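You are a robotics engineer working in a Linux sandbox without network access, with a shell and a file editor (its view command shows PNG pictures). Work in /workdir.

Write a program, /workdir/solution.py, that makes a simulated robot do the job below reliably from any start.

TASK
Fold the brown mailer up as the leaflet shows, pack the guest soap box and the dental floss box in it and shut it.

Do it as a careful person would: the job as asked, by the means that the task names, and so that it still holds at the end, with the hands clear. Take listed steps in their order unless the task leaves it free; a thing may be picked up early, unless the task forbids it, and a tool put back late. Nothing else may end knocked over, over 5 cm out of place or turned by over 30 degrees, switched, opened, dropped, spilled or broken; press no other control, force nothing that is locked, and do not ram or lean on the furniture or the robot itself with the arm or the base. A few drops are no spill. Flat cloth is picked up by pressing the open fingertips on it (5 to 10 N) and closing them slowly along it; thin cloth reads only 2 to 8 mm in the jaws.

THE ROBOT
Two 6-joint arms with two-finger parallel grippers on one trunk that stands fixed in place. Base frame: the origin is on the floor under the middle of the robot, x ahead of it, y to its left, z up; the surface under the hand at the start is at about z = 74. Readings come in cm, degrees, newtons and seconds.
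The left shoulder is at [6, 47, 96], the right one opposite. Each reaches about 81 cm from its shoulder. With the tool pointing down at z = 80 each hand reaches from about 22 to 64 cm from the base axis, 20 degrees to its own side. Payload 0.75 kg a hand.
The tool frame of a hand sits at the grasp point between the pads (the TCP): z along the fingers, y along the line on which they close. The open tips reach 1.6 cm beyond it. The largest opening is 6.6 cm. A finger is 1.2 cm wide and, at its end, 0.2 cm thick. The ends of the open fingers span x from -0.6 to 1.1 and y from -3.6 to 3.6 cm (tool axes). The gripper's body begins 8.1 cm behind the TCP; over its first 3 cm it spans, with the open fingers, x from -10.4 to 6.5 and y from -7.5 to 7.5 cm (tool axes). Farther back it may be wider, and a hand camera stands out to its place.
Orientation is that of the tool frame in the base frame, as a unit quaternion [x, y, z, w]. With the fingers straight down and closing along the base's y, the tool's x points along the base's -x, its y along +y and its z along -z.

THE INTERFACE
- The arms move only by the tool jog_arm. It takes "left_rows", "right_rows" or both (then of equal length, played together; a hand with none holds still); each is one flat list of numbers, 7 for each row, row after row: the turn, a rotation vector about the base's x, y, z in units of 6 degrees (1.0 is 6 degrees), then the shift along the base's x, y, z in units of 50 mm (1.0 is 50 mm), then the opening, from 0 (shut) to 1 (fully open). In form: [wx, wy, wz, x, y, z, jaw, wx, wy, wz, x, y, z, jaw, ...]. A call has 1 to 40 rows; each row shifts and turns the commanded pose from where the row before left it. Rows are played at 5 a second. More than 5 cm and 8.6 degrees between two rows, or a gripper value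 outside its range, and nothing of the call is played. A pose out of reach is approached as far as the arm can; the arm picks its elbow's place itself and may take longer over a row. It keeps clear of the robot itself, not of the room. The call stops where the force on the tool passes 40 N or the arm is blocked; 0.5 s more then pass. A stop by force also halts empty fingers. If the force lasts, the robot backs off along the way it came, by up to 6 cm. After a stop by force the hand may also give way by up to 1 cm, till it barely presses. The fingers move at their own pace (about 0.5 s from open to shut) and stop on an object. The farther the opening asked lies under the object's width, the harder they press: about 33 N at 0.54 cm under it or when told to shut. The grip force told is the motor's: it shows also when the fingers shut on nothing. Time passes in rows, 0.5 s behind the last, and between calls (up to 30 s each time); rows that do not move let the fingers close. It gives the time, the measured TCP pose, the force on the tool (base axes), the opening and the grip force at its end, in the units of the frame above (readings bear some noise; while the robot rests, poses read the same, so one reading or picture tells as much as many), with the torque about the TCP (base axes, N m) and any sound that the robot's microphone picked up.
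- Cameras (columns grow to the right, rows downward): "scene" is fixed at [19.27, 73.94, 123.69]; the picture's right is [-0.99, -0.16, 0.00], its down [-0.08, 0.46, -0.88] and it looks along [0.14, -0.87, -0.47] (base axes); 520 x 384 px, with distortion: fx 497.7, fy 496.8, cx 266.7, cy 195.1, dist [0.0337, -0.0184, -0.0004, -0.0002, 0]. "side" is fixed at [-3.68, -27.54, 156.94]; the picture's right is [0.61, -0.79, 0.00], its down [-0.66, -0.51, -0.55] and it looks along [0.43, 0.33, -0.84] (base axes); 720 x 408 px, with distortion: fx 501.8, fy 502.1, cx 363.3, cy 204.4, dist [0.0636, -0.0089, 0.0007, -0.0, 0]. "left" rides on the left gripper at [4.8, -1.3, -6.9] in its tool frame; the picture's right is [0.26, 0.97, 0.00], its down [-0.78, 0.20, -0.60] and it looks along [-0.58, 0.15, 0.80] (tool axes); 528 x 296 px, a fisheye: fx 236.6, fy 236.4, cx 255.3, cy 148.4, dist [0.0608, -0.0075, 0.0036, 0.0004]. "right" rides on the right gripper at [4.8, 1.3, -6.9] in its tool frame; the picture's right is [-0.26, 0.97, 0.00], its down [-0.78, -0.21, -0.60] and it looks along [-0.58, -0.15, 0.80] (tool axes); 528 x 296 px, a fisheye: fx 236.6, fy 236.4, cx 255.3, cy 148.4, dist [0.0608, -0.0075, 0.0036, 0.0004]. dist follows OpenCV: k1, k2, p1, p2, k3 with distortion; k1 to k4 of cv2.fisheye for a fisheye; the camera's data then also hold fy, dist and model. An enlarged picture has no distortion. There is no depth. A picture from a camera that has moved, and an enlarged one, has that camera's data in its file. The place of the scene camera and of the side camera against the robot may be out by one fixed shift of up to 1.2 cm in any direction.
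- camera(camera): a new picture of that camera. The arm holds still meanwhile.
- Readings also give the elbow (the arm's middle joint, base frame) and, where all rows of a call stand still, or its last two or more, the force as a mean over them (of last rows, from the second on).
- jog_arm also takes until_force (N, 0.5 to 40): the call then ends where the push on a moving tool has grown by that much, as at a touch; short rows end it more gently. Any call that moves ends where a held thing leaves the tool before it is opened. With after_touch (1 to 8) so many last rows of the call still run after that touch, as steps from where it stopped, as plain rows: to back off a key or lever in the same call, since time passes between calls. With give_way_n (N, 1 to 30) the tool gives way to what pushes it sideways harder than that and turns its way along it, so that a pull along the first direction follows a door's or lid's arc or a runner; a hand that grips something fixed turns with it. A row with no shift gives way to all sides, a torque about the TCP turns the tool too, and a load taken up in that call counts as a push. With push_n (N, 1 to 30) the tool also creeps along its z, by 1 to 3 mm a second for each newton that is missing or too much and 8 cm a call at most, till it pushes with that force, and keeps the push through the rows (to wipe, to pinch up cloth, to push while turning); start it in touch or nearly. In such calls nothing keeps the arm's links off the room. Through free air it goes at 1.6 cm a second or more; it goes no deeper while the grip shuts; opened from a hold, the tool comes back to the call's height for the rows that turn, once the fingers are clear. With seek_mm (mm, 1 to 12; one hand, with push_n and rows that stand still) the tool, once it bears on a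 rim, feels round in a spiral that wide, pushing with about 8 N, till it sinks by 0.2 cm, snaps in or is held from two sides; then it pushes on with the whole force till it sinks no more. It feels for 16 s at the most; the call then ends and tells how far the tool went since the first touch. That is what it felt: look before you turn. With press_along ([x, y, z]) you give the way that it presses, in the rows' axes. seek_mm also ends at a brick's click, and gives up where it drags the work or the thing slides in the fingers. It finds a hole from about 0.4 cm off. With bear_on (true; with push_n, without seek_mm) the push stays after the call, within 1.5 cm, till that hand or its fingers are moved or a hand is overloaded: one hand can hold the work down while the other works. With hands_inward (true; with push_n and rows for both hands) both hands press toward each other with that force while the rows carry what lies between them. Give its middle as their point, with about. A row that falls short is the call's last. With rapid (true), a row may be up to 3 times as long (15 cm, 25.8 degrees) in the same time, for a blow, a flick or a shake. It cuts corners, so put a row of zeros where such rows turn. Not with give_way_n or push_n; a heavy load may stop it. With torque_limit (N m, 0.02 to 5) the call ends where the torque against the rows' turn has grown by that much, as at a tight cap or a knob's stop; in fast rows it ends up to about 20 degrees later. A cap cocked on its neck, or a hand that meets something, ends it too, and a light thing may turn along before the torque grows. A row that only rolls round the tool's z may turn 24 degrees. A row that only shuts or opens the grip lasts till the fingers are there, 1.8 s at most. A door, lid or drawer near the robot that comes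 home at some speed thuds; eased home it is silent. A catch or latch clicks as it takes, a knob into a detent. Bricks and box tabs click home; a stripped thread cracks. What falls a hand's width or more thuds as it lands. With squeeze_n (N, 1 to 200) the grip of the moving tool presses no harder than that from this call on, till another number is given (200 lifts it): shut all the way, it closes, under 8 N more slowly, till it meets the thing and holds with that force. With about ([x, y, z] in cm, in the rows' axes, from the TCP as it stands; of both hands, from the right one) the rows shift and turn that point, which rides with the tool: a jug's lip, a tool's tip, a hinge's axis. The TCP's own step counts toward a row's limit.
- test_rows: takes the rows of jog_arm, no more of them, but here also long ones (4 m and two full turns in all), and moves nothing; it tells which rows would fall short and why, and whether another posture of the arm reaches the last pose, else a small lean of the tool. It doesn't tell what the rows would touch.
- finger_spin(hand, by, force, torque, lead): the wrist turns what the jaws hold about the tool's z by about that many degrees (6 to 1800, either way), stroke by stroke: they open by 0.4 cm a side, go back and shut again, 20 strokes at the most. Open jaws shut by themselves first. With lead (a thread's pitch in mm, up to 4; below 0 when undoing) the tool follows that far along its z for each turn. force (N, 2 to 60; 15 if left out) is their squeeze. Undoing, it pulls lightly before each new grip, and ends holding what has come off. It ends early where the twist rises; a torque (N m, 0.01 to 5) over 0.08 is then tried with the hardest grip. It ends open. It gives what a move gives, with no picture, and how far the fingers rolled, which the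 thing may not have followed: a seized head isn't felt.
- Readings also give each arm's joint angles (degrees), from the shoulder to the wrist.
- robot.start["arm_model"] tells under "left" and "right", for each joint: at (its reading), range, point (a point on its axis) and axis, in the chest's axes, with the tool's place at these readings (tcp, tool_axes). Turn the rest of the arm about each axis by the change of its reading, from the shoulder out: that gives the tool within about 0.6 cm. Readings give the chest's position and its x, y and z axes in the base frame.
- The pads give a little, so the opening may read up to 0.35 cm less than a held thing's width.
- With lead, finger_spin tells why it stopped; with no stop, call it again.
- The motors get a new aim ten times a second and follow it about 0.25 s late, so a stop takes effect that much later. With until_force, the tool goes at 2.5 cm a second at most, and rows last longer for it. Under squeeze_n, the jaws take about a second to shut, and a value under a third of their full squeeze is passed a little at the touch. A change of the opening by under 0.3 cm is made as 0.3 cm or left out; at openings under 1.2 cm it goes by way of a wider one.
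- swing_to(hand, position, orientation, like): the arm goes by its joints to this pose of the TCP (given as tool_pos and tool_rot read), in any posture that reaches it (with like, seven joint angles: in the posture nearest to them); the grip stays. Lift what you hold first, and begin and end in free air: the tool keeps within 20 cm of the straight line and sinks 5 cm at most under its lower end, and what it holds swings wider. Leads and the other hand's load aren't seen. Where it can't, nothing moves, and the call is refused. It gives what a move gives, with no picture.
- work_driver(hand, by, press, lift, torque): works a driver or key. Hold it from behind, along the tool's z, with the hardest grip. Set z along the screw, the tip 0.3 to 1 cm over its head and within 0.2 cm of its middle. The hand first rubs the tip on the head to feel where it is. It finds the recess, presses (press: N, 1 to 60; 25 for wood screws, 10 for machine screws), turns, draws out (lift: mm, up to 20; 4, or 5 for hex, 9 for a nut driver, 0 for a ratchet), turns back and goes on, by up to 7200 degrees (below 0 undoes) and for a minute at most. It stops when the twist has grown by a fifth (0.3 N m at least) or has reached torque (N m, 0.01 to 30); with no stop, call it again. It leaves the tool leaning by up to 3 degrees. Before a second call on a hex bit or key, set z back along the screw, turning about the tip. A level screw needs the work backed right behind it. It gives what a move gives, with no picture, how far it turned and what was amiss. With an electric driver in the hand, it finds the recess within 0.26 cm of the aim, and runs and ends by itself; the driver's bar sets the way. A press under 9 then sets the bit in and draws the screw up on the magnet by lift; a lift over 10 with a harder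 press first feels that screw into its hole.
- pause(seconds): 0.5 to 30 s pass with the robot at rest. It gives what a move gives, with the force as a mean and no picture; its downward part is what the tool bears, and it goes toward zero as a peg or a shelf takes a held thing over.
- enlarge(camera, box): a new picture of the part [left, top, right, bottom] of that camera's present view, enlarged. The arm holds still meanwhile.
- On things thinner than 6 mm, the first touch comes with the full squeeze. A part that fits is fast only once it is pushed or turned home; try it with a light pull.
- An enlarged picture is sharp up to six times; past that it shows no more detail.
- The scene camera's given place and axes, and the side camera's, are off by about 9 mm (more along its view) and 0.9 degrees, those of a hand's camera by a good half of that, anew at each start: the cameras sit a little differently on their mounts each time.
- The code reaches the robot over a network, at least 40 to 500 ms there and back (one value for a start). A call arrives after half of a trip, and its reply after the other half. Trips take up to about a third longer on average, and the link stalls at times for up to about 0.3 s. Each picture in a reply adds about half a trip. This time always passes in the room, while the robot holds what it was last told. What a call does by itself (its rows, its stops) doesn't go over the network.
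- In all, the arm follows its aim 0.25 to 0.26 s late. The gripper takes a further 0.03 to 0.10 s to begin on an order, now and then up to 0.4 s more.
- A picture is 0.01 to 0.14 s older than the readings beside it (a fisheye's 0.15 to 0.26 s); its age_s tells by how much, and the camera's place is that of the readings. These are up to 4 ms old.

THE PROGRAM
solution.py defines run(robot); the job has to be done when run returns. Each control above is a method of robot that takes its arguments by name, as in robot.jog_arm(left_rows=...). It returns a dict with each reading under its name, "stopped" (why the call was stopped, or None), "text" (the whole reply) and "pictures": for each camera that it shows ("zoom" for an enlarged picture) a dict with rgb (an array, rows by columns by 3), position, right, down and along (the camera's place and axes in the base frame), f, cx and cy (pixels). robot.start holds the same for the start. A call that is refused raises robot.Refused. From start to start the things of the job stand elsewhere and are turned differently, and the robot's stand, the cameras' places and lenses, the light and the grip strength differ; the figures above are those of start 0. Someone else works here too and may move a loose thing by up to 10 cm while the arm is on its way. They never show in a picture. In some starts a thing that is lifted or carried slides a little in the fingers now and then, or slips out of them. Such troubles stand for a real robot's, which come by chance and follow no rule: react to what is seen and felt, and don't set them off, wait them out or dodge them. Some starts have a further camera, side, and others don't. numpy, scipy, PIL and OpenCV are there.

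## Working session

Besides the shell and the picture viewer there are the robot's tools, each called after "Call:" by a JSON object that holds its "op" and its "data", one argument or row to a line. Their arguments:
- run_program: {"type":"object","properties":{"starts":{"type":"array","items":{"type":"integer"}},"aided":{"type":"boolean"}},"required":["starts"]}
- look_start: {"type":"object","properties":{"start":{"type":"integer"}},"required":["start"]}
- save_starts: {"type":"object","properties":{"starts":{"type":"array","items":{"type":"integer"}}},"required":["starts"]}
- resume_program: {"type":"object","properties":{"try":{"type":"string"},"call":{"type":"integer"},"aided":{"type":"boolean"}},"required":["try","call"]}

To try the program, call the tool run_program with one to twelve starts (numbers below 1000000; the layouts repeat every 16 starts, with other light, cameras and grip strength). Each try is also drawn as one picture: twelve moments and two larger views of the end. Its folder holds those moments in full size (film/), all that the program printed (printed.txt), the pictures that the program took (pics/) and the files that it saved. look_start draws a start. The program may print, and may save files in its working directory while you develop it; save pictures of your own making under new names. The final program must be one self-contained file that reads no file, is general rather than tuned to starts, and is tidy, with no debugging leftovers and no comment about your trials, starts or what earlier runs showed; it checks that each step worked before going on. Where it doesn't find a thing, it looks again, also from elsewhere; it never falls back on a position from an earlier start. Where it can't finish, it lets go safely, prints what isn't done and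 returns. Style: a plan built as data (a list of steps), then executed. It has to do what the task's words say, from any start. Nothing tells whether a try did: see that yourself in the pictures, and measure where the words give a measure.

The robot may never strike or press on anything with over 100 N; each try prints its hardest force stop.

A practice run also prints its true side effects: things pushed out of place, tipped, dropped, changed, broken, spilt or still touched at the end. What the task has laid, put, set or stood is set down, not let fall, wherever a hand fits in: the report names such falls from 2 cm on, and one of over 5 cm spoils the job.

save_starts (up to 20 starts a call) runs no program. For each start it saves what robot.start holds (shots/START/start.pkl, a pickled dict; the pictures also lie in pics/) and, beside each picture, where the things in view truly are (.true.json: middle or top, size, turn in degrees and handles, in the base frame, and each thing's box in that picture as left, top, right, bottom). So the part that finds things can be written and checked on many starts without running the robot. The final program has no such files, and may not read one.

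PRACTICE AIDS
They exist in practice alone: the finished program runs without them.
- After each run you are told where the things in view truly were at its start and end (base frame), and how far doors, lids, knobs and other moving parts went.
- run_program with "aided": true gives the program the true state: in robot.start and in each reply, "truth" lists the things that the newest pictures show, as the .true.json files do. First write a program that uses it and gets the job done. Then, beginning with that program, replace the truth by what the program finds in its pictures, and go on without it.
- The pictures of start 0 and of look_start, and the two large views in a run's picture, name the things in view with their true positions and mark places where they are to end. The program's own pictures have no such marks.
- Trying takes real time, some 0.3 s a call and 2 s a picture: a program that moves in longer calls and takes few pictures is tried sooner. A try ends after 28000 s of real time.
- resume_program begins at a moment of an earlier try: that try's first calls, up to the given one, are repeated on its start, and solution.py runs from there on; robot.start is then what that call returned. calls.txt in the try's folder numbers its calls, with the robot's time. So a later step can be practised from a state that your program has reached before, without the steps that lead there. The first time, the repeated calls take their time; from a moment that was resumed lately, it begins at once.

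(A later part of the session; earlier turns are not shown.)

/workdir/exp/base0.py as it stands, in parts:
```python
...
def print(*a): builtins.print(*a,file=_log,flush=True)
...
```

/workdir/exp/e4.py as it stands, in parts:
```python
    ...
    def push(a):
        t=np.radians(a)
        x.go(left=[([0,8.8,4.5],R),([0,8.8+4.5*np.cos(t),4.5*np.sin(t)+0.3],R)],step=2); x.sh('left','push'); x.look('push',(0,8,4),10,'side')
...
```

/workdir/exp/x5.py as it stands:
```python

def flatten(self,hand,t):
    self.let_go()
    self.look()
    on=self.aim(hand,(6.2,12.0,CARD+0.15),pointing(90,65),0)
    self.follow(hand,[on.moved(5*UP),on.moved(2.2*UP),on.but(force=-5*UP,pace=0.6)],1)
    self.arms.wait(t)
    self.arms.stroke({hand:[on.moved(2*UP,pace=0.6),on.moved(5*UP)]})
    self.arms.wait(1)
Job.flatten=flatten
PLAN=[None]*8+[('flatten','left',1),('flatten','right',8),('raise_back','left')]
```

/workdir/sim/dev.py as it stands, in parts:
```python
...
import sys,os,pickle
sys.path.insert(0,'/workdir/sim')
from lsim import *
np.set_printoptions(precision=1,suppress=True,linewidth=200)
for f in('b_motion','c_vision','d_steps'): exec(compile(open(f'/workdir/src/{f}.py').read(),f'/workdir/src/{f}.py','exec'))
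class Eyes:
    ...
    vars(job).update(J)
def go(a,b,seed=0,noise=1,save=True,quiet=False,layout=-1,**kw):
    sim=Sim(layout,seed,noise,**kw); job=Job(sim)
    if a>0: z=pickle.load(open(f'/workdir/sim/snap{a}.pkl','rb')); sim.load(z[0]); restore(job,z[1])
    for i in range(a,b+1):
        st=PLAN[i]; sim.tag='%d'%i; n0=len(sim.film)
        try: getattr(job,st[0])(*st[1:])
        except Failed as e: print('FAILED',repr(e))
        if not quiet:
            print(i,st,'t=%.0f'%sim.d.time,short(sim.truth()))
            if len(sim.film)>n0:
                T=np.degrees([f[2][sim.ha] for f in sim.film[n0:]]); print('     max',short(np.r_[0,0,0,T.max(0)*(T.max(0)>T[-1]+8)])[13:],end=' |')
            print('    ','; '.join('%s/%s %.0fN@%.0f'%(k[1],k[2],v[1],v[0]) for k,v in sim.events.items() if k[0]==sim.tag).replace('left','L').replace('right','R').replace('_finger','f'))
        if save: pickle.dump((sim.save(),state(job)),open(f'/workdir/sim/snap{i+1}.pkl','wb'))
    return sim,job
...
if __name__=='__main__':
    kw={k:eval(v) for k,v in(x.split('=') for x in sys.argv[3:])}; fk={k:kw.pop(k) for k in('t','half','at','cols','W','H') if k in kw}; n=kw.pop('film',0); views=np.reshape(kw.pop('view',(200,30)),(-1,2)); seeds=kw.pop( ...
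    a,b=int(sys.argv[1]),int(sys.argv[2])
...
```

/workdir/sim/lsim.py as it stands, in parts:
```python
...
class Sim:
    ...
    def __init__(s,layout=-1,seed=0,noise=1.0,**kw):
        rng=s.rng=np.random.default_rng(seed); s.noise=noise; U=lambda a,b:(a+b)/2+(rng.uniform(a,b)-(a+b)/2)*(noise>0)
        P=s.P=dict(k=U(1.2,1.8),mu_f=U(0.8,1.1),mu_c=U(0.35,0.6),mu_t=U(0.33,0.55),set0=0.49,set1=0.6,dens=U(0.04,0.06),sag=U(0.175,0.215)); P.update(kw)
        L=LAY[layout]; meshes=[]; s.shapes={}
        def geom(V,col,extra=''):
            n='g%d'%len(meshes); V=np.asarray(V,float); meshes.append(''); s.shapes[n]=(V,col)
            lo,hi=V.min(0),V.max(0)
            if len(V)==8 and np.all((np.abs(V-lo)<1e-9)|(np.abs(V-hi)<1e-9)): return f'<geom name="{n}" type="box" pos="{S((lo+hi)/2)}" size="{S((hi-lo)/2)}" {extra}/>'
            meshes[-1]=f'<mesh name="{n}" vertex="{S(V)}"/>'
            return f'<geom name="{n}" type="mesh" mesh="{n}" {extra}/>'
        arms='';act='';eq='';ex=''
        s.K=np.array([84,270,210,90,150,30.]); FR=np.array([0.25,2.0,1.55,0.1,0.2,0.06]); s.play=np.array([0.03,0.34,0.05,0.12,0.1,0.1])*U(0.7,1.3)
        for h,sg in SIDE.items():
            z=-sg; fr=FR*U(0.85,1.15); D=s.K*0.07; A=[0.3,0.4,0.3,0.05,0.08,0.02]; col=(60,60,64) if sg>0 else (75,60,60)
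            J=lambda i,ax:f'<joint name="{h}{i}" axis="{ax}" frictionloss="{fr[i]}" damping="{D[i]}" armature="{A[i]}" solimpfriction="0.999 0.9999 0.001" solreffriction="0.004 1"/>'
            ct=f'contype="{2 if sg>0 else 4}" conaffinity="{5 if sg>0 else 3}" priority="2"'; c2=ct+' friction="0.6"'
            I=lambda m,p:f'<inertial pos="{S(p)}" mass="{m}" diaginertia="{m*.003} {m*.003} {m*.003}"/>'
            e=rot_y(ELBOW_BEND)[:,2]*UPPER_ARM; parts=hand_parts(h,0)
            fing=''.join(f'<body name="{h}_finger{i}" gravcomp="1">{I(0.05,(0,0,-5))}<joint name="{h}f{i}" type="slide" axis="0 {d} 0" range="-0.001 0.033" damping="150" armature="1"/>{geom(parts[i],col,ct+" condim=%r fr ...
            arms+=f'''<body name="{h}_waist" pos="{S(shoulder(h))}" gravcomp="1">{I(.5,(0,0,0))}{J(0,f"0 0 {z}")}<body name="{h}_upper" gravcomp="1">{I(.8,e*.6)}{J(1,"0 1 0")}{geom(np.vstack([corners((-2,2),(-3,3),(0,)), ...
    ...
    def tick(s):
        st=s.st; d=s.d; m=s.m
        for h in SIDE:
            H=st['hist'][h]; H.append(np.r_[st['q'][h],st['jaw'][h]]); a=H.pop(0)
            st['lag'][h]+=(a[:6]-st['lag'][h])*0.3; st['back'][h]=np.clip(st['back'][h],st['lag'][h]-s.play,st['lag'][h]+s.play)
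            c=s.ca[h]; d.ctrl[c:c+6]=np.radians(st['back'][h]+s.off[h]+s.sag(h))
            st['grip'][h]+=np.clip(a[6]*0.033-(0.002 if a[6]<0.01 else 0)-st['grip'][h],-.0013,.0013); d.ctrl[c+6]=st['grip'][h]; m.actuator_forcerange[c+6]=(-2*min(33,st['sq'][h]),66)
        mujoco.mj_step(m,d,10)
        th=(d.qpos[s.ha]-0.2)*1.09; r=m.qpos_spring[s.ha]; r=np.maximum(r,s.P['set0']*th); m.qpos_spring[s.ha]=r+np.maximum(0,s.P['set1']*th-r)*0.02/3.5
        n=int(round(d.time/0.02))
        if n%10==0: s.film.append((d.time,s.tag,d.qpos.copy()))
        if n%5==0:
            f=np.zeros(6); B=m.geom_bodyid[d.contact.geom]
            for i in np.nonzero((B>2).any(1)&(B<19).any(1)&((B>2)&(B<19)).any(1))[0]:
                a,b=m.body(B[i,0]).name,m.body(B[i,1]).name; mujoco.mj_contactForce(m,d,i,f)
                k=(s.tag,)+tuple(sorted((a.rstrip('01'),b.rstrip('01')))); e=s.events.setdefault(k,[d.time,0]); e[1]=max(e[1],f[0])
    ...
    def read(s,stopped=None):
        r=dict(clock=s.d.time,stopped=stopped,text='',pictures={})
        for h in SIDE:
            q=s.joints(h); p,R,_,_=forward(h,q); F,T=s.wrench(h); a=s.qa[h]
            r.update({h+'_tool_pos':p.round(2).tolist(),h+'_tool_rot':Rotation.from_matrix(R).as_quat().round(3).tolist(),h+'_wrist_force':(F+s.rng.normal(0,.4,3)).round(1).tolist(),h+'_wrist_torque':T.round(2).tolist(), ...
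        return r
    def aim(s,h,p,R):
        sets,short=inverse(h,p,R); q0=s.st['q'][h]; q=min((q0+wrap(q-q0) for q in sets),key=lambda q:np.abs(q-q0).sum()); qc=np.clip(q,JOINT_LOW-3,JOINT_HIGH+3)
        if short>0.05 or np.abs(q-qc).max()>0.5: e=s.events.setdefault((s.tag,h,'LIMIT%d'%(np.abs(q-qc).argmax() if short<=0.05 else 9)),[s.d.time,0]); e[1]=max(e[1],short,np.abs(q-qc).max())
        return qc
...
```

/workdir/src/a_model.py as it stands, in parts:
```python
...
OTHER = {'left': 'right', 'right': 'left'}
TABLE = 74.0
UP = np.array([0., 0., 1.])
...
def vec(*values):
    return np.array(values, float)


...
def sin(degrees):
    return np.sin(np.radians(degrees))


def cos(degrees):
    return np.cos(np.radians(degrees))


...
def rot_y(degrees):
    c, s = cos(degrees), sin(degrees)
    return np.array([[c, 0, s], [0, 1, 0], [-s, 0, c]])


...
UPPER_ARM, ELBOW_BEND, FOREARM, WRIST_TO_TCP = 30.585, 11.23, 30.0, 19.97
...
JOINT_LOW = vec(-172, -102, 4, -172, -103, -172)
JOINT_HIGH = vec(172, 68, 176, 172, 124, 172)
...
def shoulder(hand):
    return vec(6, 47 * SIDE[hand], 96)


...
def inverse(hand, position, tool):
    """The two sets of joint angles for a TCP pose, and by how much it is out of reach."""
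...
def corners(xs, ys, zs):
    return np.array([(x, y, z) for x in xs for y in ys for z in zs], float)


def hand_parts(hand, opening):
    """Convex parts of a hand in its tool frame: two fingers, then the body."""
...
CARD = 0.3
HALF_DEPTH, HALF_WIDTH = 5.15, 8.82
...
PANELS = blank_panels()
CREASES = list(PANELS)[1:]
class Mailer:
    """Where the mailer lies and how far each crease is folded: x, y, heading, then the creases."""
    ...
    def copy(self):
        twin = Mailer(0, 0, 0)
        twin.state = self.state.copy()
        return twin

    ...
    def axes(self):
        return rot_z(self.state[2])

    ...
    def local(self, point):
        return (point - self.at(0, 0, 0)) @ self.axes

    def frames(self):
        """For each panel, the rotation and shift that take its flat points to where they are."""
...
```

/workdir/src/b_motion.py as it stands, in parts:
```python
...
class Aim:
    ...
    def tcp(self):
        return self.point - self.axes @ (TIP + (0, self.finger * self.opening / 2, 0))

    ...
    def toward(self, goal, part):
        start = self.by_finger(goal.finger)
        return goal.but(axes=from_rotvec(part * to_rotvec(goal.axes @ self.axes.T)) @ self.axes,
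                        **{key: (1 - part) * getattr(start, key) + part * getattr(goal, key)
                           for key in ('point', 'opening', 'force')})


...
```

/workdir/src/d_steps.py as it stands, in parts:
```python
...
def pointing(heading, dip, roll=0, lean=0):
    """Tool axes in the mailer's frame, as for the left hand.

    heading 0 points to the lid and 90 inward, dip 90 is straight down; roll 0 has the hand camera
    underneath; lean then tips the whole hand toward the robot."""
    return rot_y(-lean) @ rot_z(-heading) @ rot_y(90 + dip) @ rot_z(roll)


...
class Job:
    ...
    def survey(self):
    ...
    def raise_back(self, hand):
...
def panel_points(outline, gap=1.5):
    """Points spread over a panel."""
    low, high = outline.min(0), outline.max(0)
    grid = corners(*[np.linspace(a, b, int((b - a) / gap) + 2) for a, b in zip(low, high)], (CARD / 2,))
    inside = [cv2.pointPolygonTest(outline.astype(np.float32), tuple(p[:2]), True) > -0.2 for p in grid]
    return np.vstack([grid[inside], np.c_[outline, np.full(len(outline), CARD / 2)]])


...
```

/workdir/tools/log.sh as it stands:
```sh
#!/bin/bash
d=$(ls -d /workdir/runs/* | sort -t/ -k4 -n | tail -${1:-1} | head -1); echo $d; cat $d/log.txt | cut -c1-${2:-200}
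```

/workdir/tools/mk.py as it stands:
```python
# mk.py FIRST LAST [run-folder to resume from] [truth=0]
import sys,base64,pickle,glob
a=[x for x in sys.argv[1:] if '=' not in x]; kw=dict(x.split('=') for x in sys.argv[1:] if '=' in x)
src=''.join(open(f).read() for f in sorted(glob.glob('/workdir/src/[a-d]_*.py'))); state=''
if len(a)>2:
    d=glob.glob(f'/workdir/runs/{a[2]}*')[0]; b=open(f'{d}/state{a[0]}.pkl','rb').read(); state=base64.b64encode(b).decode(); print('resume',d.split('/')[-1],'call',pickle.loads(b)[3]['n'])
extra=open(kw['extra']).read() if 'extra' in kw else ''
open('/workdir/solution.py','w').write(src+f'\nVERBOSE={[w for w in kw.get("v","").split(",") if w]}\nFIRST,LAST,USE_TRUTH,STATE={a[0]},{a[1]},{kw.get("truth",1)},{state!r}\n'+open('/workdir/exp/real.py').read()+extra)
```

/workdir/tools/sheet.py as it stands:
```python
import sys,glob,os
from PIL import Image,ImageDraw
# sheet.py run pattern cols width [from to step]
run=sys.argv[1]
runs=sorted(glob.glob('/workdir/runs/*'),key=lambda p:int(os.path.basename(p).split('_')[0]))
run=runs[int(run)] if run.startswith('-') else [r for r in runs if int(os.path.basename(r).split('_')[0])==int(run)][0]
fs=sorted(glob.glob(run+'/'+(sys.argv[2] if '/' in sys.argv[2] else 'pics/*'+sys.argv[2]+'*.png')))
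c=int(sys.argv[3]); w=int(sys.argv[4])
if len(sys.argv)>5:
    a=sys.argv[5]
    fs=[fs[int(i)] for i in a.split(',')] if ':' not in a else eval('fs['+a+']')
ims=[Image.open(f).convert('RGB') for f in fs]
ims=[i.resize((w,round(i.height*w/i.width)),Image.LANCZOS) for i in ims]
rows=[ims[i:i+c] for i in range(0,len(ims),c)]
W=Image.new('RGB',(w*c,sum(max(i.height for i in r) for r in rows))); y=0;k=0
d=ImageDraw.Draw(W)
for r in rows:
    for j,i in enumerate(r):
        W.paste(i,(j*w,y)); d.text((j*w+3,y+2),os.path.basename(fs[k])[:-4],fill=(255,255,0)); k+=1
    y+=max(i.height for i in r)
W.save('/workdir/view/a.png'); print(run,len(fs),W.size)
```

```bash
cd /workdir
python3 - <<'EOF'
import re
f='/workdir/sim/lsim.py'; s=open(f).read()
s=s.replace("m.qpos_spring[s.ha]=r+np.maximum(0,s.P['set1']*th-r)*0.02/3.5","m.qpos_spring[s.ha]=np.minimum(r+np.maximum(0,s.P['set1']*th-r)*0.02/3.5,d.qpos[s.ha]+0.125)")
s=s.replace('"%g 0.003"','"%g 0.001"')
open(f,'w').write(s)
EOF
cat > tools/post.py <<'EOF'
# posture search helpers: exec this file
import sys; sys.path.insert(0,'/workdir/sim')
from scipy.spatial import ConvexHull
import itertools
for f in('a_model','b_motion','c_vision','d_steps'): exec(open(f'/workdir/src/{f}.py').read())
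np.set_printoptions(precision=1,suppress=True,linewidth=200)
FINE={n:panel_points(p['outline'],0.6) for n,p in PANELS.items()}
def edge_pts(V,gap=0.8):
    H=ConvexHull(V); E={tuple(sorted(e)) for t in H.simplices for e in itertools.combinations(t,2)}
    return np.vstack([np.linspace(V[a],V[b],int(np.linalg.norm(V[a]-V[b])/gap)+2) for a,b in E])
for n,p in PANELS.items():
    o=np.c_[p['outline'],np.full(len(p['outline']),CARD/2)]
    FINE[n]=np.vstack([FINE[n]]+[np.linspace(a,b,int(np.linalg.norm(a-b)/.5)+2) for a,b in zip(o,np.roll(o,1,0))])
_c={}
def parts(hand,op):
    k=(hand,round(op,2))
    if k not in _c:
        P=hand_parts(hand,op)+[corners((-3.5,3.5),(-3.5,3.5),(-22,-17))]; _c[k]=([np.unique(ConvexHull(V).equations.round(4),axis=0) for V in P],[edge_pts(V) for V in P])
    return _c[k]
def mk(x=40,y=0,h=0,**k):
    m=Mailer(x,y,h); AB={(''.join(w[0] for w in n.split()) if ' ' in n else n):n for n in CREASES}
    for n,a in k.items():
        for nn in([n] if n in AB else ['l'+n,'r'+n]): m[AB[nn]]=a
    return m
def cloud(ms,skip=()):
    return np.unique(np.vstack([FINE[n]@a.T+s for m in ms for n,(a,s) in m.frames().items() if n not in skip]).round(2),axis=0)
def hand_cloud(hand,aim): return np.vstack(parts(hand,aim.opening)[1])@aim.axes.T+aim.tcp()
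def gap(hand,aim,pts,near=1.5):
    """least gap; fingers count as a cone (gap scaled up near the tips)"""
    E,P=parts(hand,aim.opening); L=(pts-aim.tcp())@aim.axes; g=[]
    for i,e in enumerate(E):
        d=(L@e[:,:3].T+e[:,3]).max(1)-0.15
        if i<2: d=d[L[:,2]<1.6-near]
        g.append(d.min() if len(d) else 9)
    W=np.vstack([p[p[:,2]<1.6-3] for p in P])@aim.axes.T+aim.tcp()
    g+=[W[:,2].min()-TABLE-0.3,np.maximum(W[:,0]-18,W[:,2]-84.5).min()]
    return min(g),int(np.argmin(g))
def margin(hand,aim):
    sets,short=inverse(hand,aim.tcp(),aim.axes); r=np.linalg.norm(aim.tcp()-aim.axes[:,2]*WRIST_TO_TCP-shoulder(hand))
    q=max(sets,key=lambda q:np.minimum(q-JOINT_LOW,JOINT_HIGH-q).min())
    return np.minimum(q-JOINT_LOW,JOINT_HIGH-q).min(),r,q
class J(Job):
    def __init__(s,m): s.mailer=m
def search(hand,point,pts,m,H,D,R,L=(0,),op=0,finger=0,top=8,near=1.5,reach=57.5):
    j=J(m); out=[]
    for p in itertools.product(H,D,R,L):
        a=j.aim(hand,point,pointing(*p),op,finger); mg,r,q=margin(hand,a)
        if mg<4 or r>reach: continue
        out.append((*gap(hand,a,pts,near),p,r,q))
    out.sort(key=lambda o:-o[0])
    for o in out[:top]: print('%.2f part %d'%o[:2],o[2],'r %.0f'%o[3],o[4].round())
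    return out
EOF
export OMP_NUM_THREADS=1; cat > /tmp/a.py <<'EOF'
exec(open('/workdir/tools/post.py').read())
for X in (33,39):
  ms=[mk(X,back=b,lid=3) for b in(120,130,141)]; pts=cloud(ms); pts=pts[pts[:,2]>74.5]
  for u in(-2.5,-1):
    print(X,u); search('right',(u,-6.5,0.4),pts,ms[0],range(20,91,10),range(30,61,6),range(-180,180,30),top=4)
EOF
python3 /tmp/a.py
```

```text
33 -2.5
-1.28 part 2 (50, 36, -120, 0) r 43 [  71.   47.  101. -137.   26.  -87.]
-1.28 part 2 (50, 36, 60, 0) r 43 [  72.   47.  100. -135.   25.   91.]
-1.31 part 2 (20, 42, 60, 0) r 50 [ 79.  52.  81. -71.  42.  53.]
-1.32 part 2 (30, 42, 60, 0) r 48 [ 77.  49.  88. -82.  33.  56.]
33 -1
-1.33 part 8 (20, 42, -120, 0) r 49 [  77.   52.   82.  -72.   41. -127.]
-1.54 part 6 (50, 30, 60, 0) r 43 [  71.   49.  100. -145.   33.  101.]
-1.55 part 6 (40, 36, 60, 0) r 45 [  74.   49.   95. -113.   29.   77.]
-1.56 part 6 (40, 36, -120, 0) r 45 [  73.   49.   96. -115.   29. -100.]
39 -2.5
-1.13 part 3 (20, 42, 150, 0) r 51 [ 72.  55.  77. -71.  39. -43.]
-1.15 part 3 (30, 42, 150, 0) r 49 [ 70.  52.  83. -82.  29. -40.]
-1.20 part 2 (20, 42, 90, 0) r 51 [ 72.  55.  76. -70.  39.  16.]
-1.24 part 2 (40, 36, 120, 0) r 47 [  68.   51.   91. -116.   25.   16.]
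39 -1
-1.28 part 2 (20, 36, -120, 0) r 51 [  72.   56.   78.  -83.   40. -122.]
-1.28 part 2 (20, 36, 60, 0) r 51 [ 72.  56.  76. -82.  40.  56.]
-1.28 part 2 (20, 36, 90, 0) r 51 [ 72.  57.  76. -82.  40.  26.]
-1.29 part 2 (20, 36, 120, 0) r 51 [ 72.  57.  77. -82.  40.  -3.]
```

```bash
cd /workdir && export OMP_NUM_THREADS=1; cat > /tmp/a.py <<'EOF'
exec(open('/workdir/tools/post.py').read())
for X in (39,):
 for top in (120,125,130):
  ms=[mk(X,back=b,lid=0) for b in range(top,95,-4)]; pts=cloud(ms); pts=pts[pts[:,2]>74.5]
  for u,v in((-3.5,-6.5),(-3.5,-3)):
    print(X,top,u,v); search('right',(u,v,0.4),pts,ms[0],range(0,91,10),range(28,61,6),range(-180,180,20),top=3)
EOF
python3 /tmp/a.py
```

```text
39 120 -3.5 -6.5
1.24 part 7 (10, 46, 80, 0) r 54 [ 74.  58.  67. -56.  49.  20.]
1.24 part 7 (20, 46, 80, 0) r 51 [ 73.  54.  75. -62.  39.  19.]
1.21 part 8 (0, 46, -80, 0) r 55 [ 75.  62.  59. 128. -59.   3.]
39 120 -3.5 -3
1.24 part 7 (10, 46, 80, 0) r 50 [ 73.  52.  79. -62.  45.  27.]
1.24 part 7 (20, 46, 80, 0) r 48 [ 71.  49.  86. -70.  35.  28.]
1.21 part 8 (0, 46, -80, 0) r 52 [ 74.  55.  73. 124. -54.   9.]
39 125 -3.5 -6.5
0.72 part 8 (0, 46, 40, 0) r 56 [ 75.  63.  56. -51.  60.  61.]
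0.72 part 7 (20, 46, -140, 0) r 51 [  72.   53.   77.  -64.   38. -119.]
0.67 part 2 (10, 46, 80, 0) r 54 [ 74.  58.  67. -56.  49.  20.]
39 125 -3.5 -3
0.72 part 7 (20, 46, -140, 0) r 48 [  71.   49.   88.  -71.   35. -111.]
0.67 part 2 (10, 46, -100, 0) r 50 [  73.   51.   81.  -63.   44. -151.]
0.64 part 2 (10, 46, 80, 0) r 50 [ 73.  52.  79. -62.  45.  27.]
39 130 -3.5 -6.5
0.53 part 8 (0, 46, 120, 0) r 56 [ 75.  63.  56. -51.  60. -18.]
0.30 part 2 (10, 46, -140, 0) r 53 [  74.   57.   69.  -57.   48. -118.]
0.17 part 8 (10, 40, 80, 0) r 53 [ 75.  59.  68. -65.  50.  29.]
39 130 -3.5 -3
0.29 part 2 (10, 46, -140, 0) r 50 [  73.   52.   81.  -63.   44. -111.]
0.17 part 8 (10, 40, 80, 0) r 50 [ 74.  53.  80. -71.  47.  37.]
0.10 part 2 (20, 40, 80, 0) r 47 [ 73.  50.  88. -82.  38.  41.]
```

```bash
cd /workdir
cat >> tools/post.py <<'EOF'
class Dry(Job):
    def __init__(s,m): s.mailer=m.copy(); s.aims={'left':[],'right':[]}; s.arms=s; s.holds={}
    def hold(s,*a,**k): pass
    def look(s,*a,**k): pass
    def let_go(s,*a,**k): pass
    def wait(s,*a): pass
    def follow(s,hand,path,*a,**k): s.aims[hand]+=path
    def stroke(s,paths,**k):
        for h,p in paths.items(): s.aims[h]+=p
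def dense(A): return [a.toward(b,t) for a,b in zip(A,A[1:]) for t in(0,.5)]+A[-1:]
def swept(m,step,hand,*a):
    j=Dry(m); getattr(j,step)(hand,*a); A=dense(j.aims[hand])
    return np.unique((np.vstack([hand_cloud(hand,x) for x in A])/.5).round()*.5,axis=0)
def high(p): return p[p[:,2]>74.6]
EOF
export OMP_NUM_THREADS=1; cat > /tmp/a.py <<'EOF'
exec(open('/workdir/tools/post.py').read())
X=39
base=dict(back=84,front=84,be=85,fe=85)
m=mk(X,**base,li=12); sw=swept(m,'roll_side','left')
ms=[mk(X,**base,lo=90,lt=90,li=a,ro=90,rt=90,ri=90) for a in(-10,0,20,45)]+[mk(X,back=92,front=92)]
pts=np.vstack([sw,high(cloud(ms))]); pts=pts[pts[:,1]<8]
for u,v in((-0.5,2),(-0.5,4),(1,3)):
    print('roll',u,v); search('right',(u,v,0.4),pts,m,(90,),range(46,77,6),range(-180,180,20),(10,18,26),top=4)
EOF
time python3 /tmp/a.py
```

```text
roll -0.5 2
-0.52 part 1 (90, 70, -180, 18) r 46 [ 55.  41.  93.  -7.  19. 148.]
-0.52 part 1 (90, 76, -180, 18) r 47 [ 57.  43.  89. -14.  28. 156.]
-0.52 part 1 (90, 64, -180, 18) r 44 [ 53.  40.  97.  12.  11. 127.]
-0.53 part 2 (90, 76, 160, 10) r 49 [ 54.  44.  84.   1.  35. 162.]
roll -0.5 4
-0.69 part 1 (90, 76, -180, 10) r 47 [ 52.  42.  89.   2.  32. 140.]
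-0.69 part 1 (90, 76, -180, 18) r 46 [ 55.  40.  93. -15.  25. 155.]
-0.75 part 0 (90, 76, 60, 10) r 48 [ 53.  42.  88.   1.  33. -99.]
-0.77 part 2 (90, 76, -20, 10) r 48 [ 53.  42.  87.   1.  34. -19.]
roll 1 3
-0.11 part 1 (90, 76, -180, 26) r 46 [ 57.  42.  93. 144. -23.  -6.]
-0.13 part 0 (90, 76, 60, 10) r 49 [  52.   45.   83.    1.   36. -100.]
-0.20 part 2 (90, 76, 60, 18) r 48 [ 55.  43.  88. -13.  28. -87.]
-0.45 part 2 (90, 76, 160, 18) r 47 [ 54.  43.  89. 167. -27.  -7.]
real	0m4.851s
user	0m4.589s
sys	0m0.116s
```

```bash
cd /workdir && export OMP_NUM_THREADS=1; python3 - <<'EOF'
f='/workdir/sim/dev.py'; s=open(f).read()
s=s.replace("def go(a,b,seed=0,noise=1,save=True,quiet=False,layout=-1,**kw):","""AB={(''.join(w[0] for w in n.split()) if ' ' in n else n):n for n in CREASES}
def setup(sim,init):
    init=dict(init); a=sim.m.joint('m').qposadr[0]; N=sim.rng.normal(0,1,3)*sim.noise
    x,y,h=init.pop('x',39.5)+N[0]*.7,init.pop('y',0)+N[1]*.7,np.radians(init.pop('h',0)+N[2]*2); sim.d.qpos[a:a+7]=(x/100,y/100,.7401,np.cos(h/2),0,0,np.sin(h/2))
    for n,v in init.items():
        for nn in([n] if n in AB else ['l'+n,'r'+n]):
            j=sim.m.joint(AB[nn]).qposadr[0]; q,r=v if isinstance(v,tuple) else [v+sim.rng.normal(0,1.5)*sim.noise]*2; sim.d.qpos[j]=np.radians(q); sim.m.qpos_spring[j]=np.radians(r)
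    sim.wait(0.5); sim.film=[]
def go(a,b,seed=0,noise=1,save=True,quiet=False,layout=-1,init=None,**kw):""")
s=s.replace("    if a>0: z=","    if init: setup(sim,init); job.survey()\n    elif a>0: z=")
s=s.replace("kw={k:eval(v) for k,v in(x.split('=') for x in sys.argv[3:])}","kw={k:eval('dict(%s)'%v if k=='init' else v) for k,v in(x.split('=',1) for x in sys.argv[3:])}")
open(f,'w').write(s)
EOF
cat > /tmp/a.py <<'EOF'
exec(open('/workdir/tools/post.py').read())
X=38.5
m=mk(X,back=24); sw=swept(m,'raise_back','left')
ms=[mk(X,back=b,lid=2) for b in(100,108,116)]; pts=high(cloud(ms))
for u,v in((-2.8,-3),(-2,-3)):
    print('A',u,v); search('right',(u,v,0.4),pts,m,range(0,91,10),range(34,61,6),range(-180,180,20),top=5)
ms=[mk(X,back=b,lid=2) for b in(120,127,134,141)]; pts=np.vstack([high(cloud(ms)),sw])
for u,v in((-9.3,-3),(-9.3,-6)):
    print('B',u,v); search('right',(u,v,0.4),pts,m,range(0,91,10),range(34,61,6),range(-180,180,20),top=5)
EOF
time python3 /tmp/a.py
```

```text
A -2.8 -3
1.24 part 7 (0, 46, -80, 0) r 52 [ 73.  55.  72. 124. -53.   9.]
1.24 part 7 (0, 46, 80, 0) r 53 [ 74.  56.  70. -55.  54.  28.]
1.24 part 7 (10, 46, 80, 0) r 50 [ 73.  52.  79. -62.  45.  27.]
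1.24 part 7 (20, 46, 80, 0) r 48 [ 71.  49.  86. -70.  35.  27.]
1.22 part 8 (10, 46, -80, 0) r 50 [ 72.  51.  81. 117. -44.   8.]
A -2 -3
1.24 part 7 (10, 46, 80, 0) r 51 [ 72.  53.  78. -61.  44.  26.]
1.13 part 7 (0, 46, -100, 0) r 52 [  73.   56.   72.  -56.   53. -152.]
1.13 part 7 (0, 46, 100, 0) r 53 [ 73.  57.  69. -55.  54.   7.]
1.13 part 7 (10, 46, -100, 0) r 50 [  71.   52.   80.  -63.   43. -152.]
1.13 part 7 (10, 46, 100, 0) r 51 [ 72.  53.  78. -62.  44.   6.]
B -9.3 -3
-0.55 part 4 (0, 52, -20, 0) r 51 [ 78.  52.  76. -48.  55. 128.]
-0.64 part 8 (0, 52, 0, 0) r 51 [ 78.  52.  76. -48.  55. 108.]
-0.78 part 8 (30, 46, 0, 0) r 44 [ 76.  44.  97. -81.  31. 117.]
-0.81 part 8 (20, 52, 0, 0) r 47 [ 76.  46.  89. -58.  37. 102.]
-0.82 part 8 (40, 46, 0, 0) r 43 [ 74.  42. 102. -96.  23. 122.]
B -9.3 -6
-0.49 part 8 (0, 58, 20, 0) r 55 [ 77.  57.  63. -37.  59.  76.]
-0.54 part 2 (10, 58, 20, 0) r 53 [ 77.  53.  70. -39.  50.  71.]
-0.55 part 4 (0, 52, -20, 0) r 54 [ 79.  57.  65. -45.  59. 123.]
-0.64 part 8 (0, 52, 0, 0) r 54 [ 79.  57.  65. -45.  59. 103.]
-0.78 part 8 (30, 46, 0, 0) r 47 [ 77.  47.  89. -73.  32. 108.]
real	0m34.251s
user	0m29.276s
sys	0m4.903s
```

```bash
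cd /workdir && export OMP_NUM_THREADS=1; cat > /tmp/a.py <<'EOF'
exec(open('/workdir/tools/post.py').read())
m=mk(38,back=24); j=Dry(m); j.raise_back('left')
for a in j.aims['left'][2:12]:
    p=m.local(a.point); th=np.degrees(np.arctan2(p[2]-.15,p[0]-5.15))+2
    print('now',round(th),p,gap('left',a,high(cloud([mk(38,back=th)])),1.0))
for X,Y in ((37,3),):
 for th,r,v in((45,5.3,7),(60,5.3,7),(60,5,4),(75,5,6),(75,5,2),(90,4.8,0),(105,4.8,-2),(140,4.8,-2)):
    m=mk(X,Y,back=th); pts=high(cloud([m])); P=vec(HALF_DEPTH,v,CARD/2)+rot_y(-th)@(r,0,-.3)
    print(X,th,v); search('left',P,pts,m,range(90,161,10),range(10,61,8),range(-180,180,20),top=2,near=2.5,reach=58.5)
EOF
time python3 /tmp/a.py
```

```text
now 17 [12.5  7.2  2.1] (np.float64(-0.44856475998282186), 0)
now 40 [10.7  7.2  4.4] (np.float64(-1.0960715295261672), 0)
now 52 [9.3 7.2 5.2] (np.float64(-1.075464893478653), 0)
now 65 [7.8 7.2 5.3] (np.float64(-0.5945679453340788), 0)
now 77 [6.4 7.2 5. ] (np.float64(-0.46985722824329657), 0)
now 90 [5.3 7.2 4.9] (np.float64(-0.13993542482417495), 0)
now 103 [4.3 7.2 4.9] (np.float64(-0.05711882359018636), 0)
now 115 [3.2 7.2 4.6] (np.float64(0.008671366573533096), 0)
now 128 [2.3 7.2 4. ] (np.float64(0.06654648479635497), 0)
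now 142 [1.5 7.2 3.2] (np.float64(0.17728423971898702), 0)
37 45 7
0.16 part 1 (90, 58, 60, 0) r 47 [  33.   41.   88. -137.  -41.   32.]
0.04 part 1 (90, 58, 140, 0) r 47 [ 32.  41.  89.  43.  41. 131.]
37 60 7
-0.31 part 0 (140, 58, 120, 0) r 56 [ 32.  56.  56.  31.  81. 123.]
-0.36 part 0 (90, 10, -20, 0) r 44 [  22.   54.   97.  105.   71. -132.]
37 60 4
-0.45 part 0 (90, 10, -40, 0) r 46 [  26.   55.   94.  107.   68. -110.]
-0.53 part 0 (90, 10, -20, 0) r 45 [  26.   55.   94.  107.   68. -130.]
37 75 6
-0.11 part 0 (120, 18, -120, 0) r 53 [ 23.  62.  67.  72.  84. -10.]
-0.16 part 7 (130, 26, 140, 0) r 56 [25. 64. 58. 60. 88. 95.]
37 75 2
-0.60 part 4 (120, 18, 60, 0) r 54 [  27.   64.   63. -106.  -82.   -6.]
-0.81 part 1 (130, 34, 40, 0) r 57 [  30.   63.   52.   55.   84. -157.]
37 90 0
-0.21 part 0 (120, 26, -140, 0) r 54 [30. 61. 64. 68. 75. 18.]
-0.28 part 0 (120, 18, 100, 0) r 54 [ 29.  64.  64.  75.  80. 133.]
37 105 -2
0.73 part 3 (130, 42, -120, 0) r 57 [36. 62. 51. 49. 77. 10.]
0.49 part 1 (130, 42, -60, 0) r 57 [ 37.  62.  51.  49.  77. -49.]
37 140 -2
4.99 part 7 (150, 58, 80, 0) r 58 [  43.   63.   43. -149.  -85.  -12.]
4.54 part 0 (150, 58, 100, 0) r 58 [ 43.  63.  43.  31.  85. 147.]
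real	0m5.424s
user	0m5.253s
sys	0m0.096s
```

```bash
cd /workdir && export OMP_NUM_THREADS=1; cat > /tmp/a.py <<'EOF'
exec(open('/workdir/tools/post.py').read())
X=38.5
m=mk(X)
ms=[mk(X,back=b,lid=1) for b in(122,129,135,141)]; pts=high(cloud(ms)); pts=pts[pts[:,1]<0]
for u,v in((-3.5,3.5),(-3,5),(-2,6),(-1,7),(0,8)):
    print('S',u,v); search('right',(u,v,0.4),pts,m,range(50,96,10),range(24,49,4),range(-180,180,15),top=3)
EOF
time python3 /tmp/a.py
```

```text
S -3.5 3.5
-0.08 part 5 (50, 32, -30, 0) r 36 [ 59.  42. 119.  13. -39.  25.]
-0.37 part 2 (50, 32, -45, 0) r 36 [ 59.  42. 119.  12. -39.  40.]
-0.46 part 4 (50, 32, -15, 0) r 36 [ 59.  42. 119.  13. -39.  10.]
S -3 5
-0.38 part 5 (50, 32, -30, 0) r 35 [ 57.  41. 121.  10. -41.  27.]
-0.52 part 7 (50, 28, -30, 0) r 34 [ 57.  43. 122.   9. -47.  27.]
-0.56 part 2 (50, 36, 75, 0) r 35 [ 58.  40. 120.  12. -34. -80.]
S -2 6
-0.52 part 7 (50, 28, -30, 0) r 34 [ 55.  43. 123.   6. -48.  28.]
-0.52 part 7 (70, 28, -30, 0) r 35 [ 44.  44. 120. -32. -48.  40.]
-0.63 part 0 (80, 28, -30, 0) r 37 [  39.   45.  116.  129.   48. -133.]
S -1 7
-0.52 part 7 (50, 28, -30, 0) r 34 [ 53.  43. 123.   3. -48.  29.]
-0.52 part 7 (60, 28, -30, 0) r 34 [ 47.  43. 122. -16. -48.  34.]
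-0.55 part 2 (60, 32, -30, 0) r 35 [ 47.  41. 122. -17. -41.  36.]
S 0 8
-0.52 part 7 (50, 28, -30, 0) r 34 [ 50.  43. 123.   0. -48.  30.]
-0.61 part 7 (60, 32, 0, 0) r 35 [ 45.  41. 122. -20. -42.   7.]
-0.61 part 5 (50, 32, -15, 0) r 34 [ 50.  41. 123.   0. -41.  15.]
real	0m8.947s
user	0m7.856s
sys	0m1.025s
```

```bash
cd /workdir && tools/e <<'EOF'
sub(D,"self.hold(OTHER[hand], 'pin', (-3, 7.3), (80, 38), 6.4, 24)","self.hold(OTHER[hand], 'pin', (-2, -3.5), (15, 46, 80), 0, 24)")
EOF
export OMP_NUM_THREADS=1; python3 sim/dev.py 5 5 init=back=24,lbe=8 film=12 view=270,10,200,35 half=20 at=0,0,9
python3 tools/mk.py 10 10 028 extra=exp/x5.py v=raise
```

```text
5 ('raise_back', 'left') t=39 M 39.6 -0.6 0 | back=73 lbe=8 lw=4
     max  back=125 lid=7 lw=18 |     bottom/Rf 32N@11; L wing/Lf 4N@21; Lf/lid 4N@23; back/Lf 15N@23; L back ear/Lf 1N@25; lid/R_hand 2N@26
resume 028_start1 call 163
```

View /workdir/view/a.png

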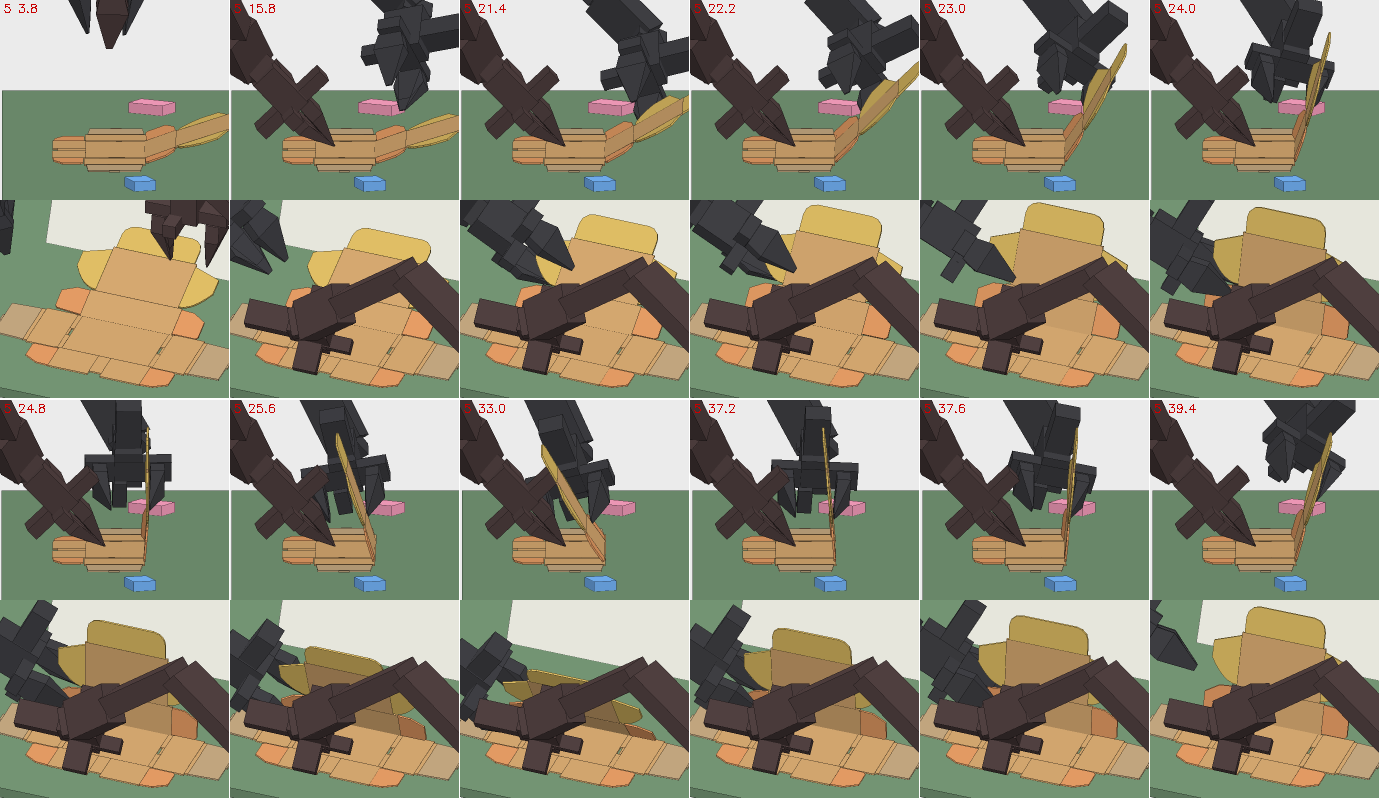

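Call:
{"op": "resume_program", "data": {
  "try": "028_start1",
  "call": 163,
  "aided": true
}}

```text
start 1: the program ran to its end; ended at 258 s after 20 calls; force stops 0; side effects: order box is still touched; picture: runs/029_start1/film.png
truly, at the start (base frame, cm): brown mailer middle [32.8, 1.0, 74.1], turned -114.0 degrees; guest soap box middle [45.9, 35.8, 74.9], turned 141.0 degrees; brown mailer inside top [33.2, 0.8, 74.3], turned -114.0 degrees; dental floss box middle [29.4, -27.3, 74.8], turned 27.0 degrees; brown mailer left front ear middle [30.0, 14.0, 74.1], turned to -0.0 degrees (shut 90.0, open 0.0); brown mailer left outer wall middle [37.7, 11.7, 74.1], turned to -0.0 degrees (shut 90.0, open 0.0); brown mailer right wall top middle [26.6, -12.7, 74.1], turned to -0.0 degrees (shut 90.0, open 0.0); brown mailer left wall top middle [39.0, 14.6, 74.1], turned to -0.0 degrees (shut 90.0, open 0.0); brown mailer right inner wall middle [25.3, -15.5, 74.1], turned to -0.0 degrees (shut 90.0, open 0.0); brown mailer right outer wall middle [27.9, -9.7, 74.1], turned to -0.0 degrees (shut 90.0, open 0.0); brown mailer left inner wall middle [40.3, 17.5, 74.1], turned to -0.0 degrees (shut 90.0, open 0.0); brown mailer right front ear middle [21.1, -5.5, 74.1], turned to -0.0 degrees (shut 90.0, open 0.0); brown mailer right back ear middle [35.5, -12.1, 74.1], turned to 0.0 degrees (shut 90.0, open 0.0); brown mailer front wall middle [25.5, 4.3, 74.1], turned to 0.0 degrees (shut 90.0, open 0.0); brown mailer left back ear middle [44.4, 7.5, 74.1], turned to 0.0 degrees (shut 90.0, open 0.0); brown mailer right lid wing middle [43.3, -14.6, 74.1], turned to 0.0 degrees (shut 90.0, open 0.0)
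truly, at the end (base frame, cm): brown mailer middle [38.8, 0.1, 74.1], turned -88.0 degrees; guest soap box middle [45.9, 35.8, 74.9], turned 141.0 degrees; brown mailer inside top [39.2, 0.1, 74.3], turned -88.0 degrees; dental floss box middle [29.4, -27.3, 74.8], turned 27.0 degrees; brown mailer left lid wing middle [47.3, 10.2, 84.3], turned to 1.4 degrees (shut 90.0, open 0.0); brown mailer front wall middle [30.8, -0.2, 74.2], turned to 0.1 degrees (shut 90.0, open 0.0); brown mailer left back ear middle [44.2, 11.0, 76.9], turned to 8.1 degrees (shut 90.0, open 0.0); brown mailer left outer wall middle [38.4, 11.8, 74.1], turned to 0.0 degrees (shut 90.0, open 0.0); brown mailer left front ear middle [30.6, 10.6, 74.2], turned to 0.0 degrees (shut 90.0, open 0.0); brown mailer back wall middle [44.9, 0.3, 76.9], turned to 70.3 degrees (shut 90.0, open 0.0); brown mailer left inner wall middle [38.2, 18.1, 74.8], turned to 11.1 degrees (shut 90.0, open 0.0); brown mailer left wall top middle [38.3, 15.1, 74.2], turned to 1.3 degrees (shut 90.0, open 0.0); brown mailer lid middle [47.6, 0.4, 84.3], turned to -0.5 degrees (shut 90.0, open 0.0); brown mailer right front ear middle [31.3, -10.9, 74.2], turned to 0.3 degrees (shut 90.0, open 0.0); brown mailer right outer wall middle [39.2, -11.7, 74.1], turned to -0.0 degrees (shut 90.0, open 0.0); brown mailer right back ear middle [45.0, -10.5, 76.8], turned to 5.6 degrees (shut 90.0, open 0.0)
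truly, parts that move: brown mailer left front ear turns from 90 (shut) to 0 (open) degrees: -0 at the start, -0 to -0 on the way, 0 at the end; brown mailer left outer wall turns from 90 (shut) to 0 (open) degrees: -0 at the start, -1.2 to 1.8 on the way, 0 at the end; brown mailer right wall top turns from 90 (shut) to 0 (open) degrees: -0 at the start, -0 to 0.7 on the way, 0.7 at the end; brown mailer left wall top turns from 90 (shut) to 0 (open) degrees: -0 at the start, -0 to 1.6 on the way, 1.3 at the end; brown mailer right inner wall turns from 90 (shut) to 0 (open) degrees: -0 at the start, -0 to 12.9 on the way, 12.9 at the end; brown mailer right outer wall turns from 90 (shut) to 0 (open) degrees: -0 at the start, -0.1 to 0.3 on the way, -0 at the end; brown mailer left inner wall turns from 90 (shut) to 0 (open) degrees: -0 at the start, -0 to 11.2 on the way, 11.1 at the end; brown mailer right front ear turns from 90 (shut) to 0 (open) degrees: -0 at the start, -0 to 0.3 on the way, 0.3 at the end
```

```bash
cd /workdir && tools/log.sh; python3 tools/sheet.py -1 zoom 3 450
```

```text
/workdir/runs/029_start1
10 ('raise_back', 'left') t=222 call 164
      r aim [-2.    3.5   1.16] d [ 0.03 -0.15  0.37] F [-3. -9.  4.] 0.0
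      r aim [-2.    3.5   1.16] d [ 0.11 -0.06  0.04] F [-3. -9.  4.] 0.0
      r aim [-2.    3.5   0.36] d [-0.04 -0.19  0.17] F [ -7. -11.  31.] 0.0
   look c173 M 39.0 -0.2 0.0 | back=23 lbe=8 li=11 rbe=5 ri=13 
      err M -0.1 0.1 -0.0 | 
      l aim [13.11 14.    1.87] d [-0.11  0.11  0.22] F [-8.  3.  4.] 6.59
      l aim [13.11 14.    1.87] d [0.07 0.07 0.03] F [-7.  3.  4.] 6.59
      l aim [1.46 7.2  3.22] d [2.16 0.79 1.02] F [15. -3. 14.] 6.62
   wait c179 M 38.8 0.1 2.0 | back=126 lid=-10 lbe=1 rbe=1 
      l aim [ 8.57 16.    6.26] d [ 0.08  0.18 -0.12] F [ 7. -4. -6.] 6.59
   end c183 M 38.8 0.1 2.0 | back=70 lid=-0 lbe=8 rbe=6 
/workdir/runs/029_start1 3 (1350, 333)
```

View /workdir/view/a.png

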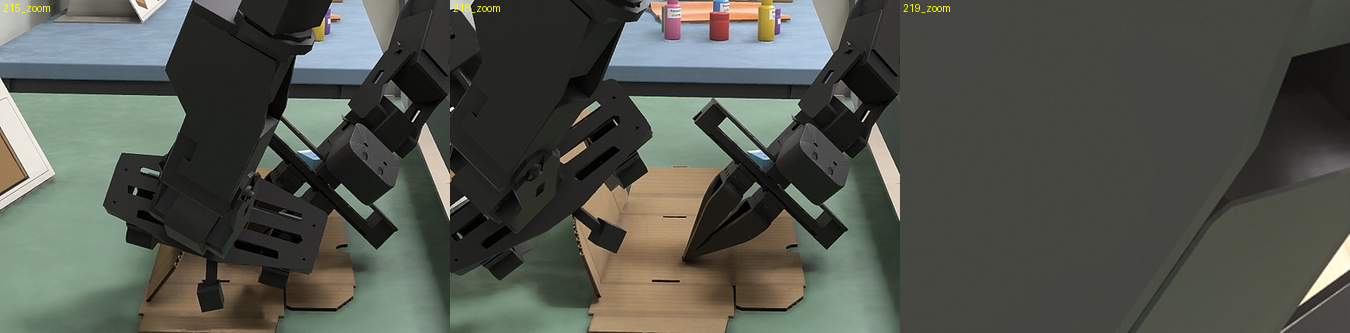

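```bash
cd /workdir && cat > exp/x6.py <<'EOF'

def creep(self,hand):
    def at(angle, radius=4.8, v=7.2, behind=0.15, push=0, **more):
        point = vec(HALF_DEPTH, v, CARD / 2) + rot_y(-angle) @ (radius, 0, -behind)
        axes = pointing(90, np.interp(angle, (0, 50, 100, 140), (34, 27, 27, 32)), np.interp(angle, (10, 90, 140), (-90, -10, 15)))
        return self.aim(hand, point, axes, 6.6, 1, rot_y(-angle) @ UP * push / radius, **more)
    self.arms.stroke({hand:[at(50,7,16),at(50,7)]})
    for t in (1,1,30,90):
        self.arms.stroke({hand:[at(80,pace=.7),at(100,push=12,pace=.7),at(125,push=28,pace=.7)]})
        for k in range(max(1,t//30)): self.arms.wait(min(t,30))
        self.arms.stroke({hand:[at(100,push=10,pace=.7),at(80,pace=.7),at(50,7)]})
        self.arms.wait(1)
    self.arms.wait(30)
Job.creep=creep
PLAN=[None]*11+[('creep','left')]
EOF
python3 tools/mk.py 11 11 029 extra=exp/x6.py
```

```text
resume 029_start1 call 181
```

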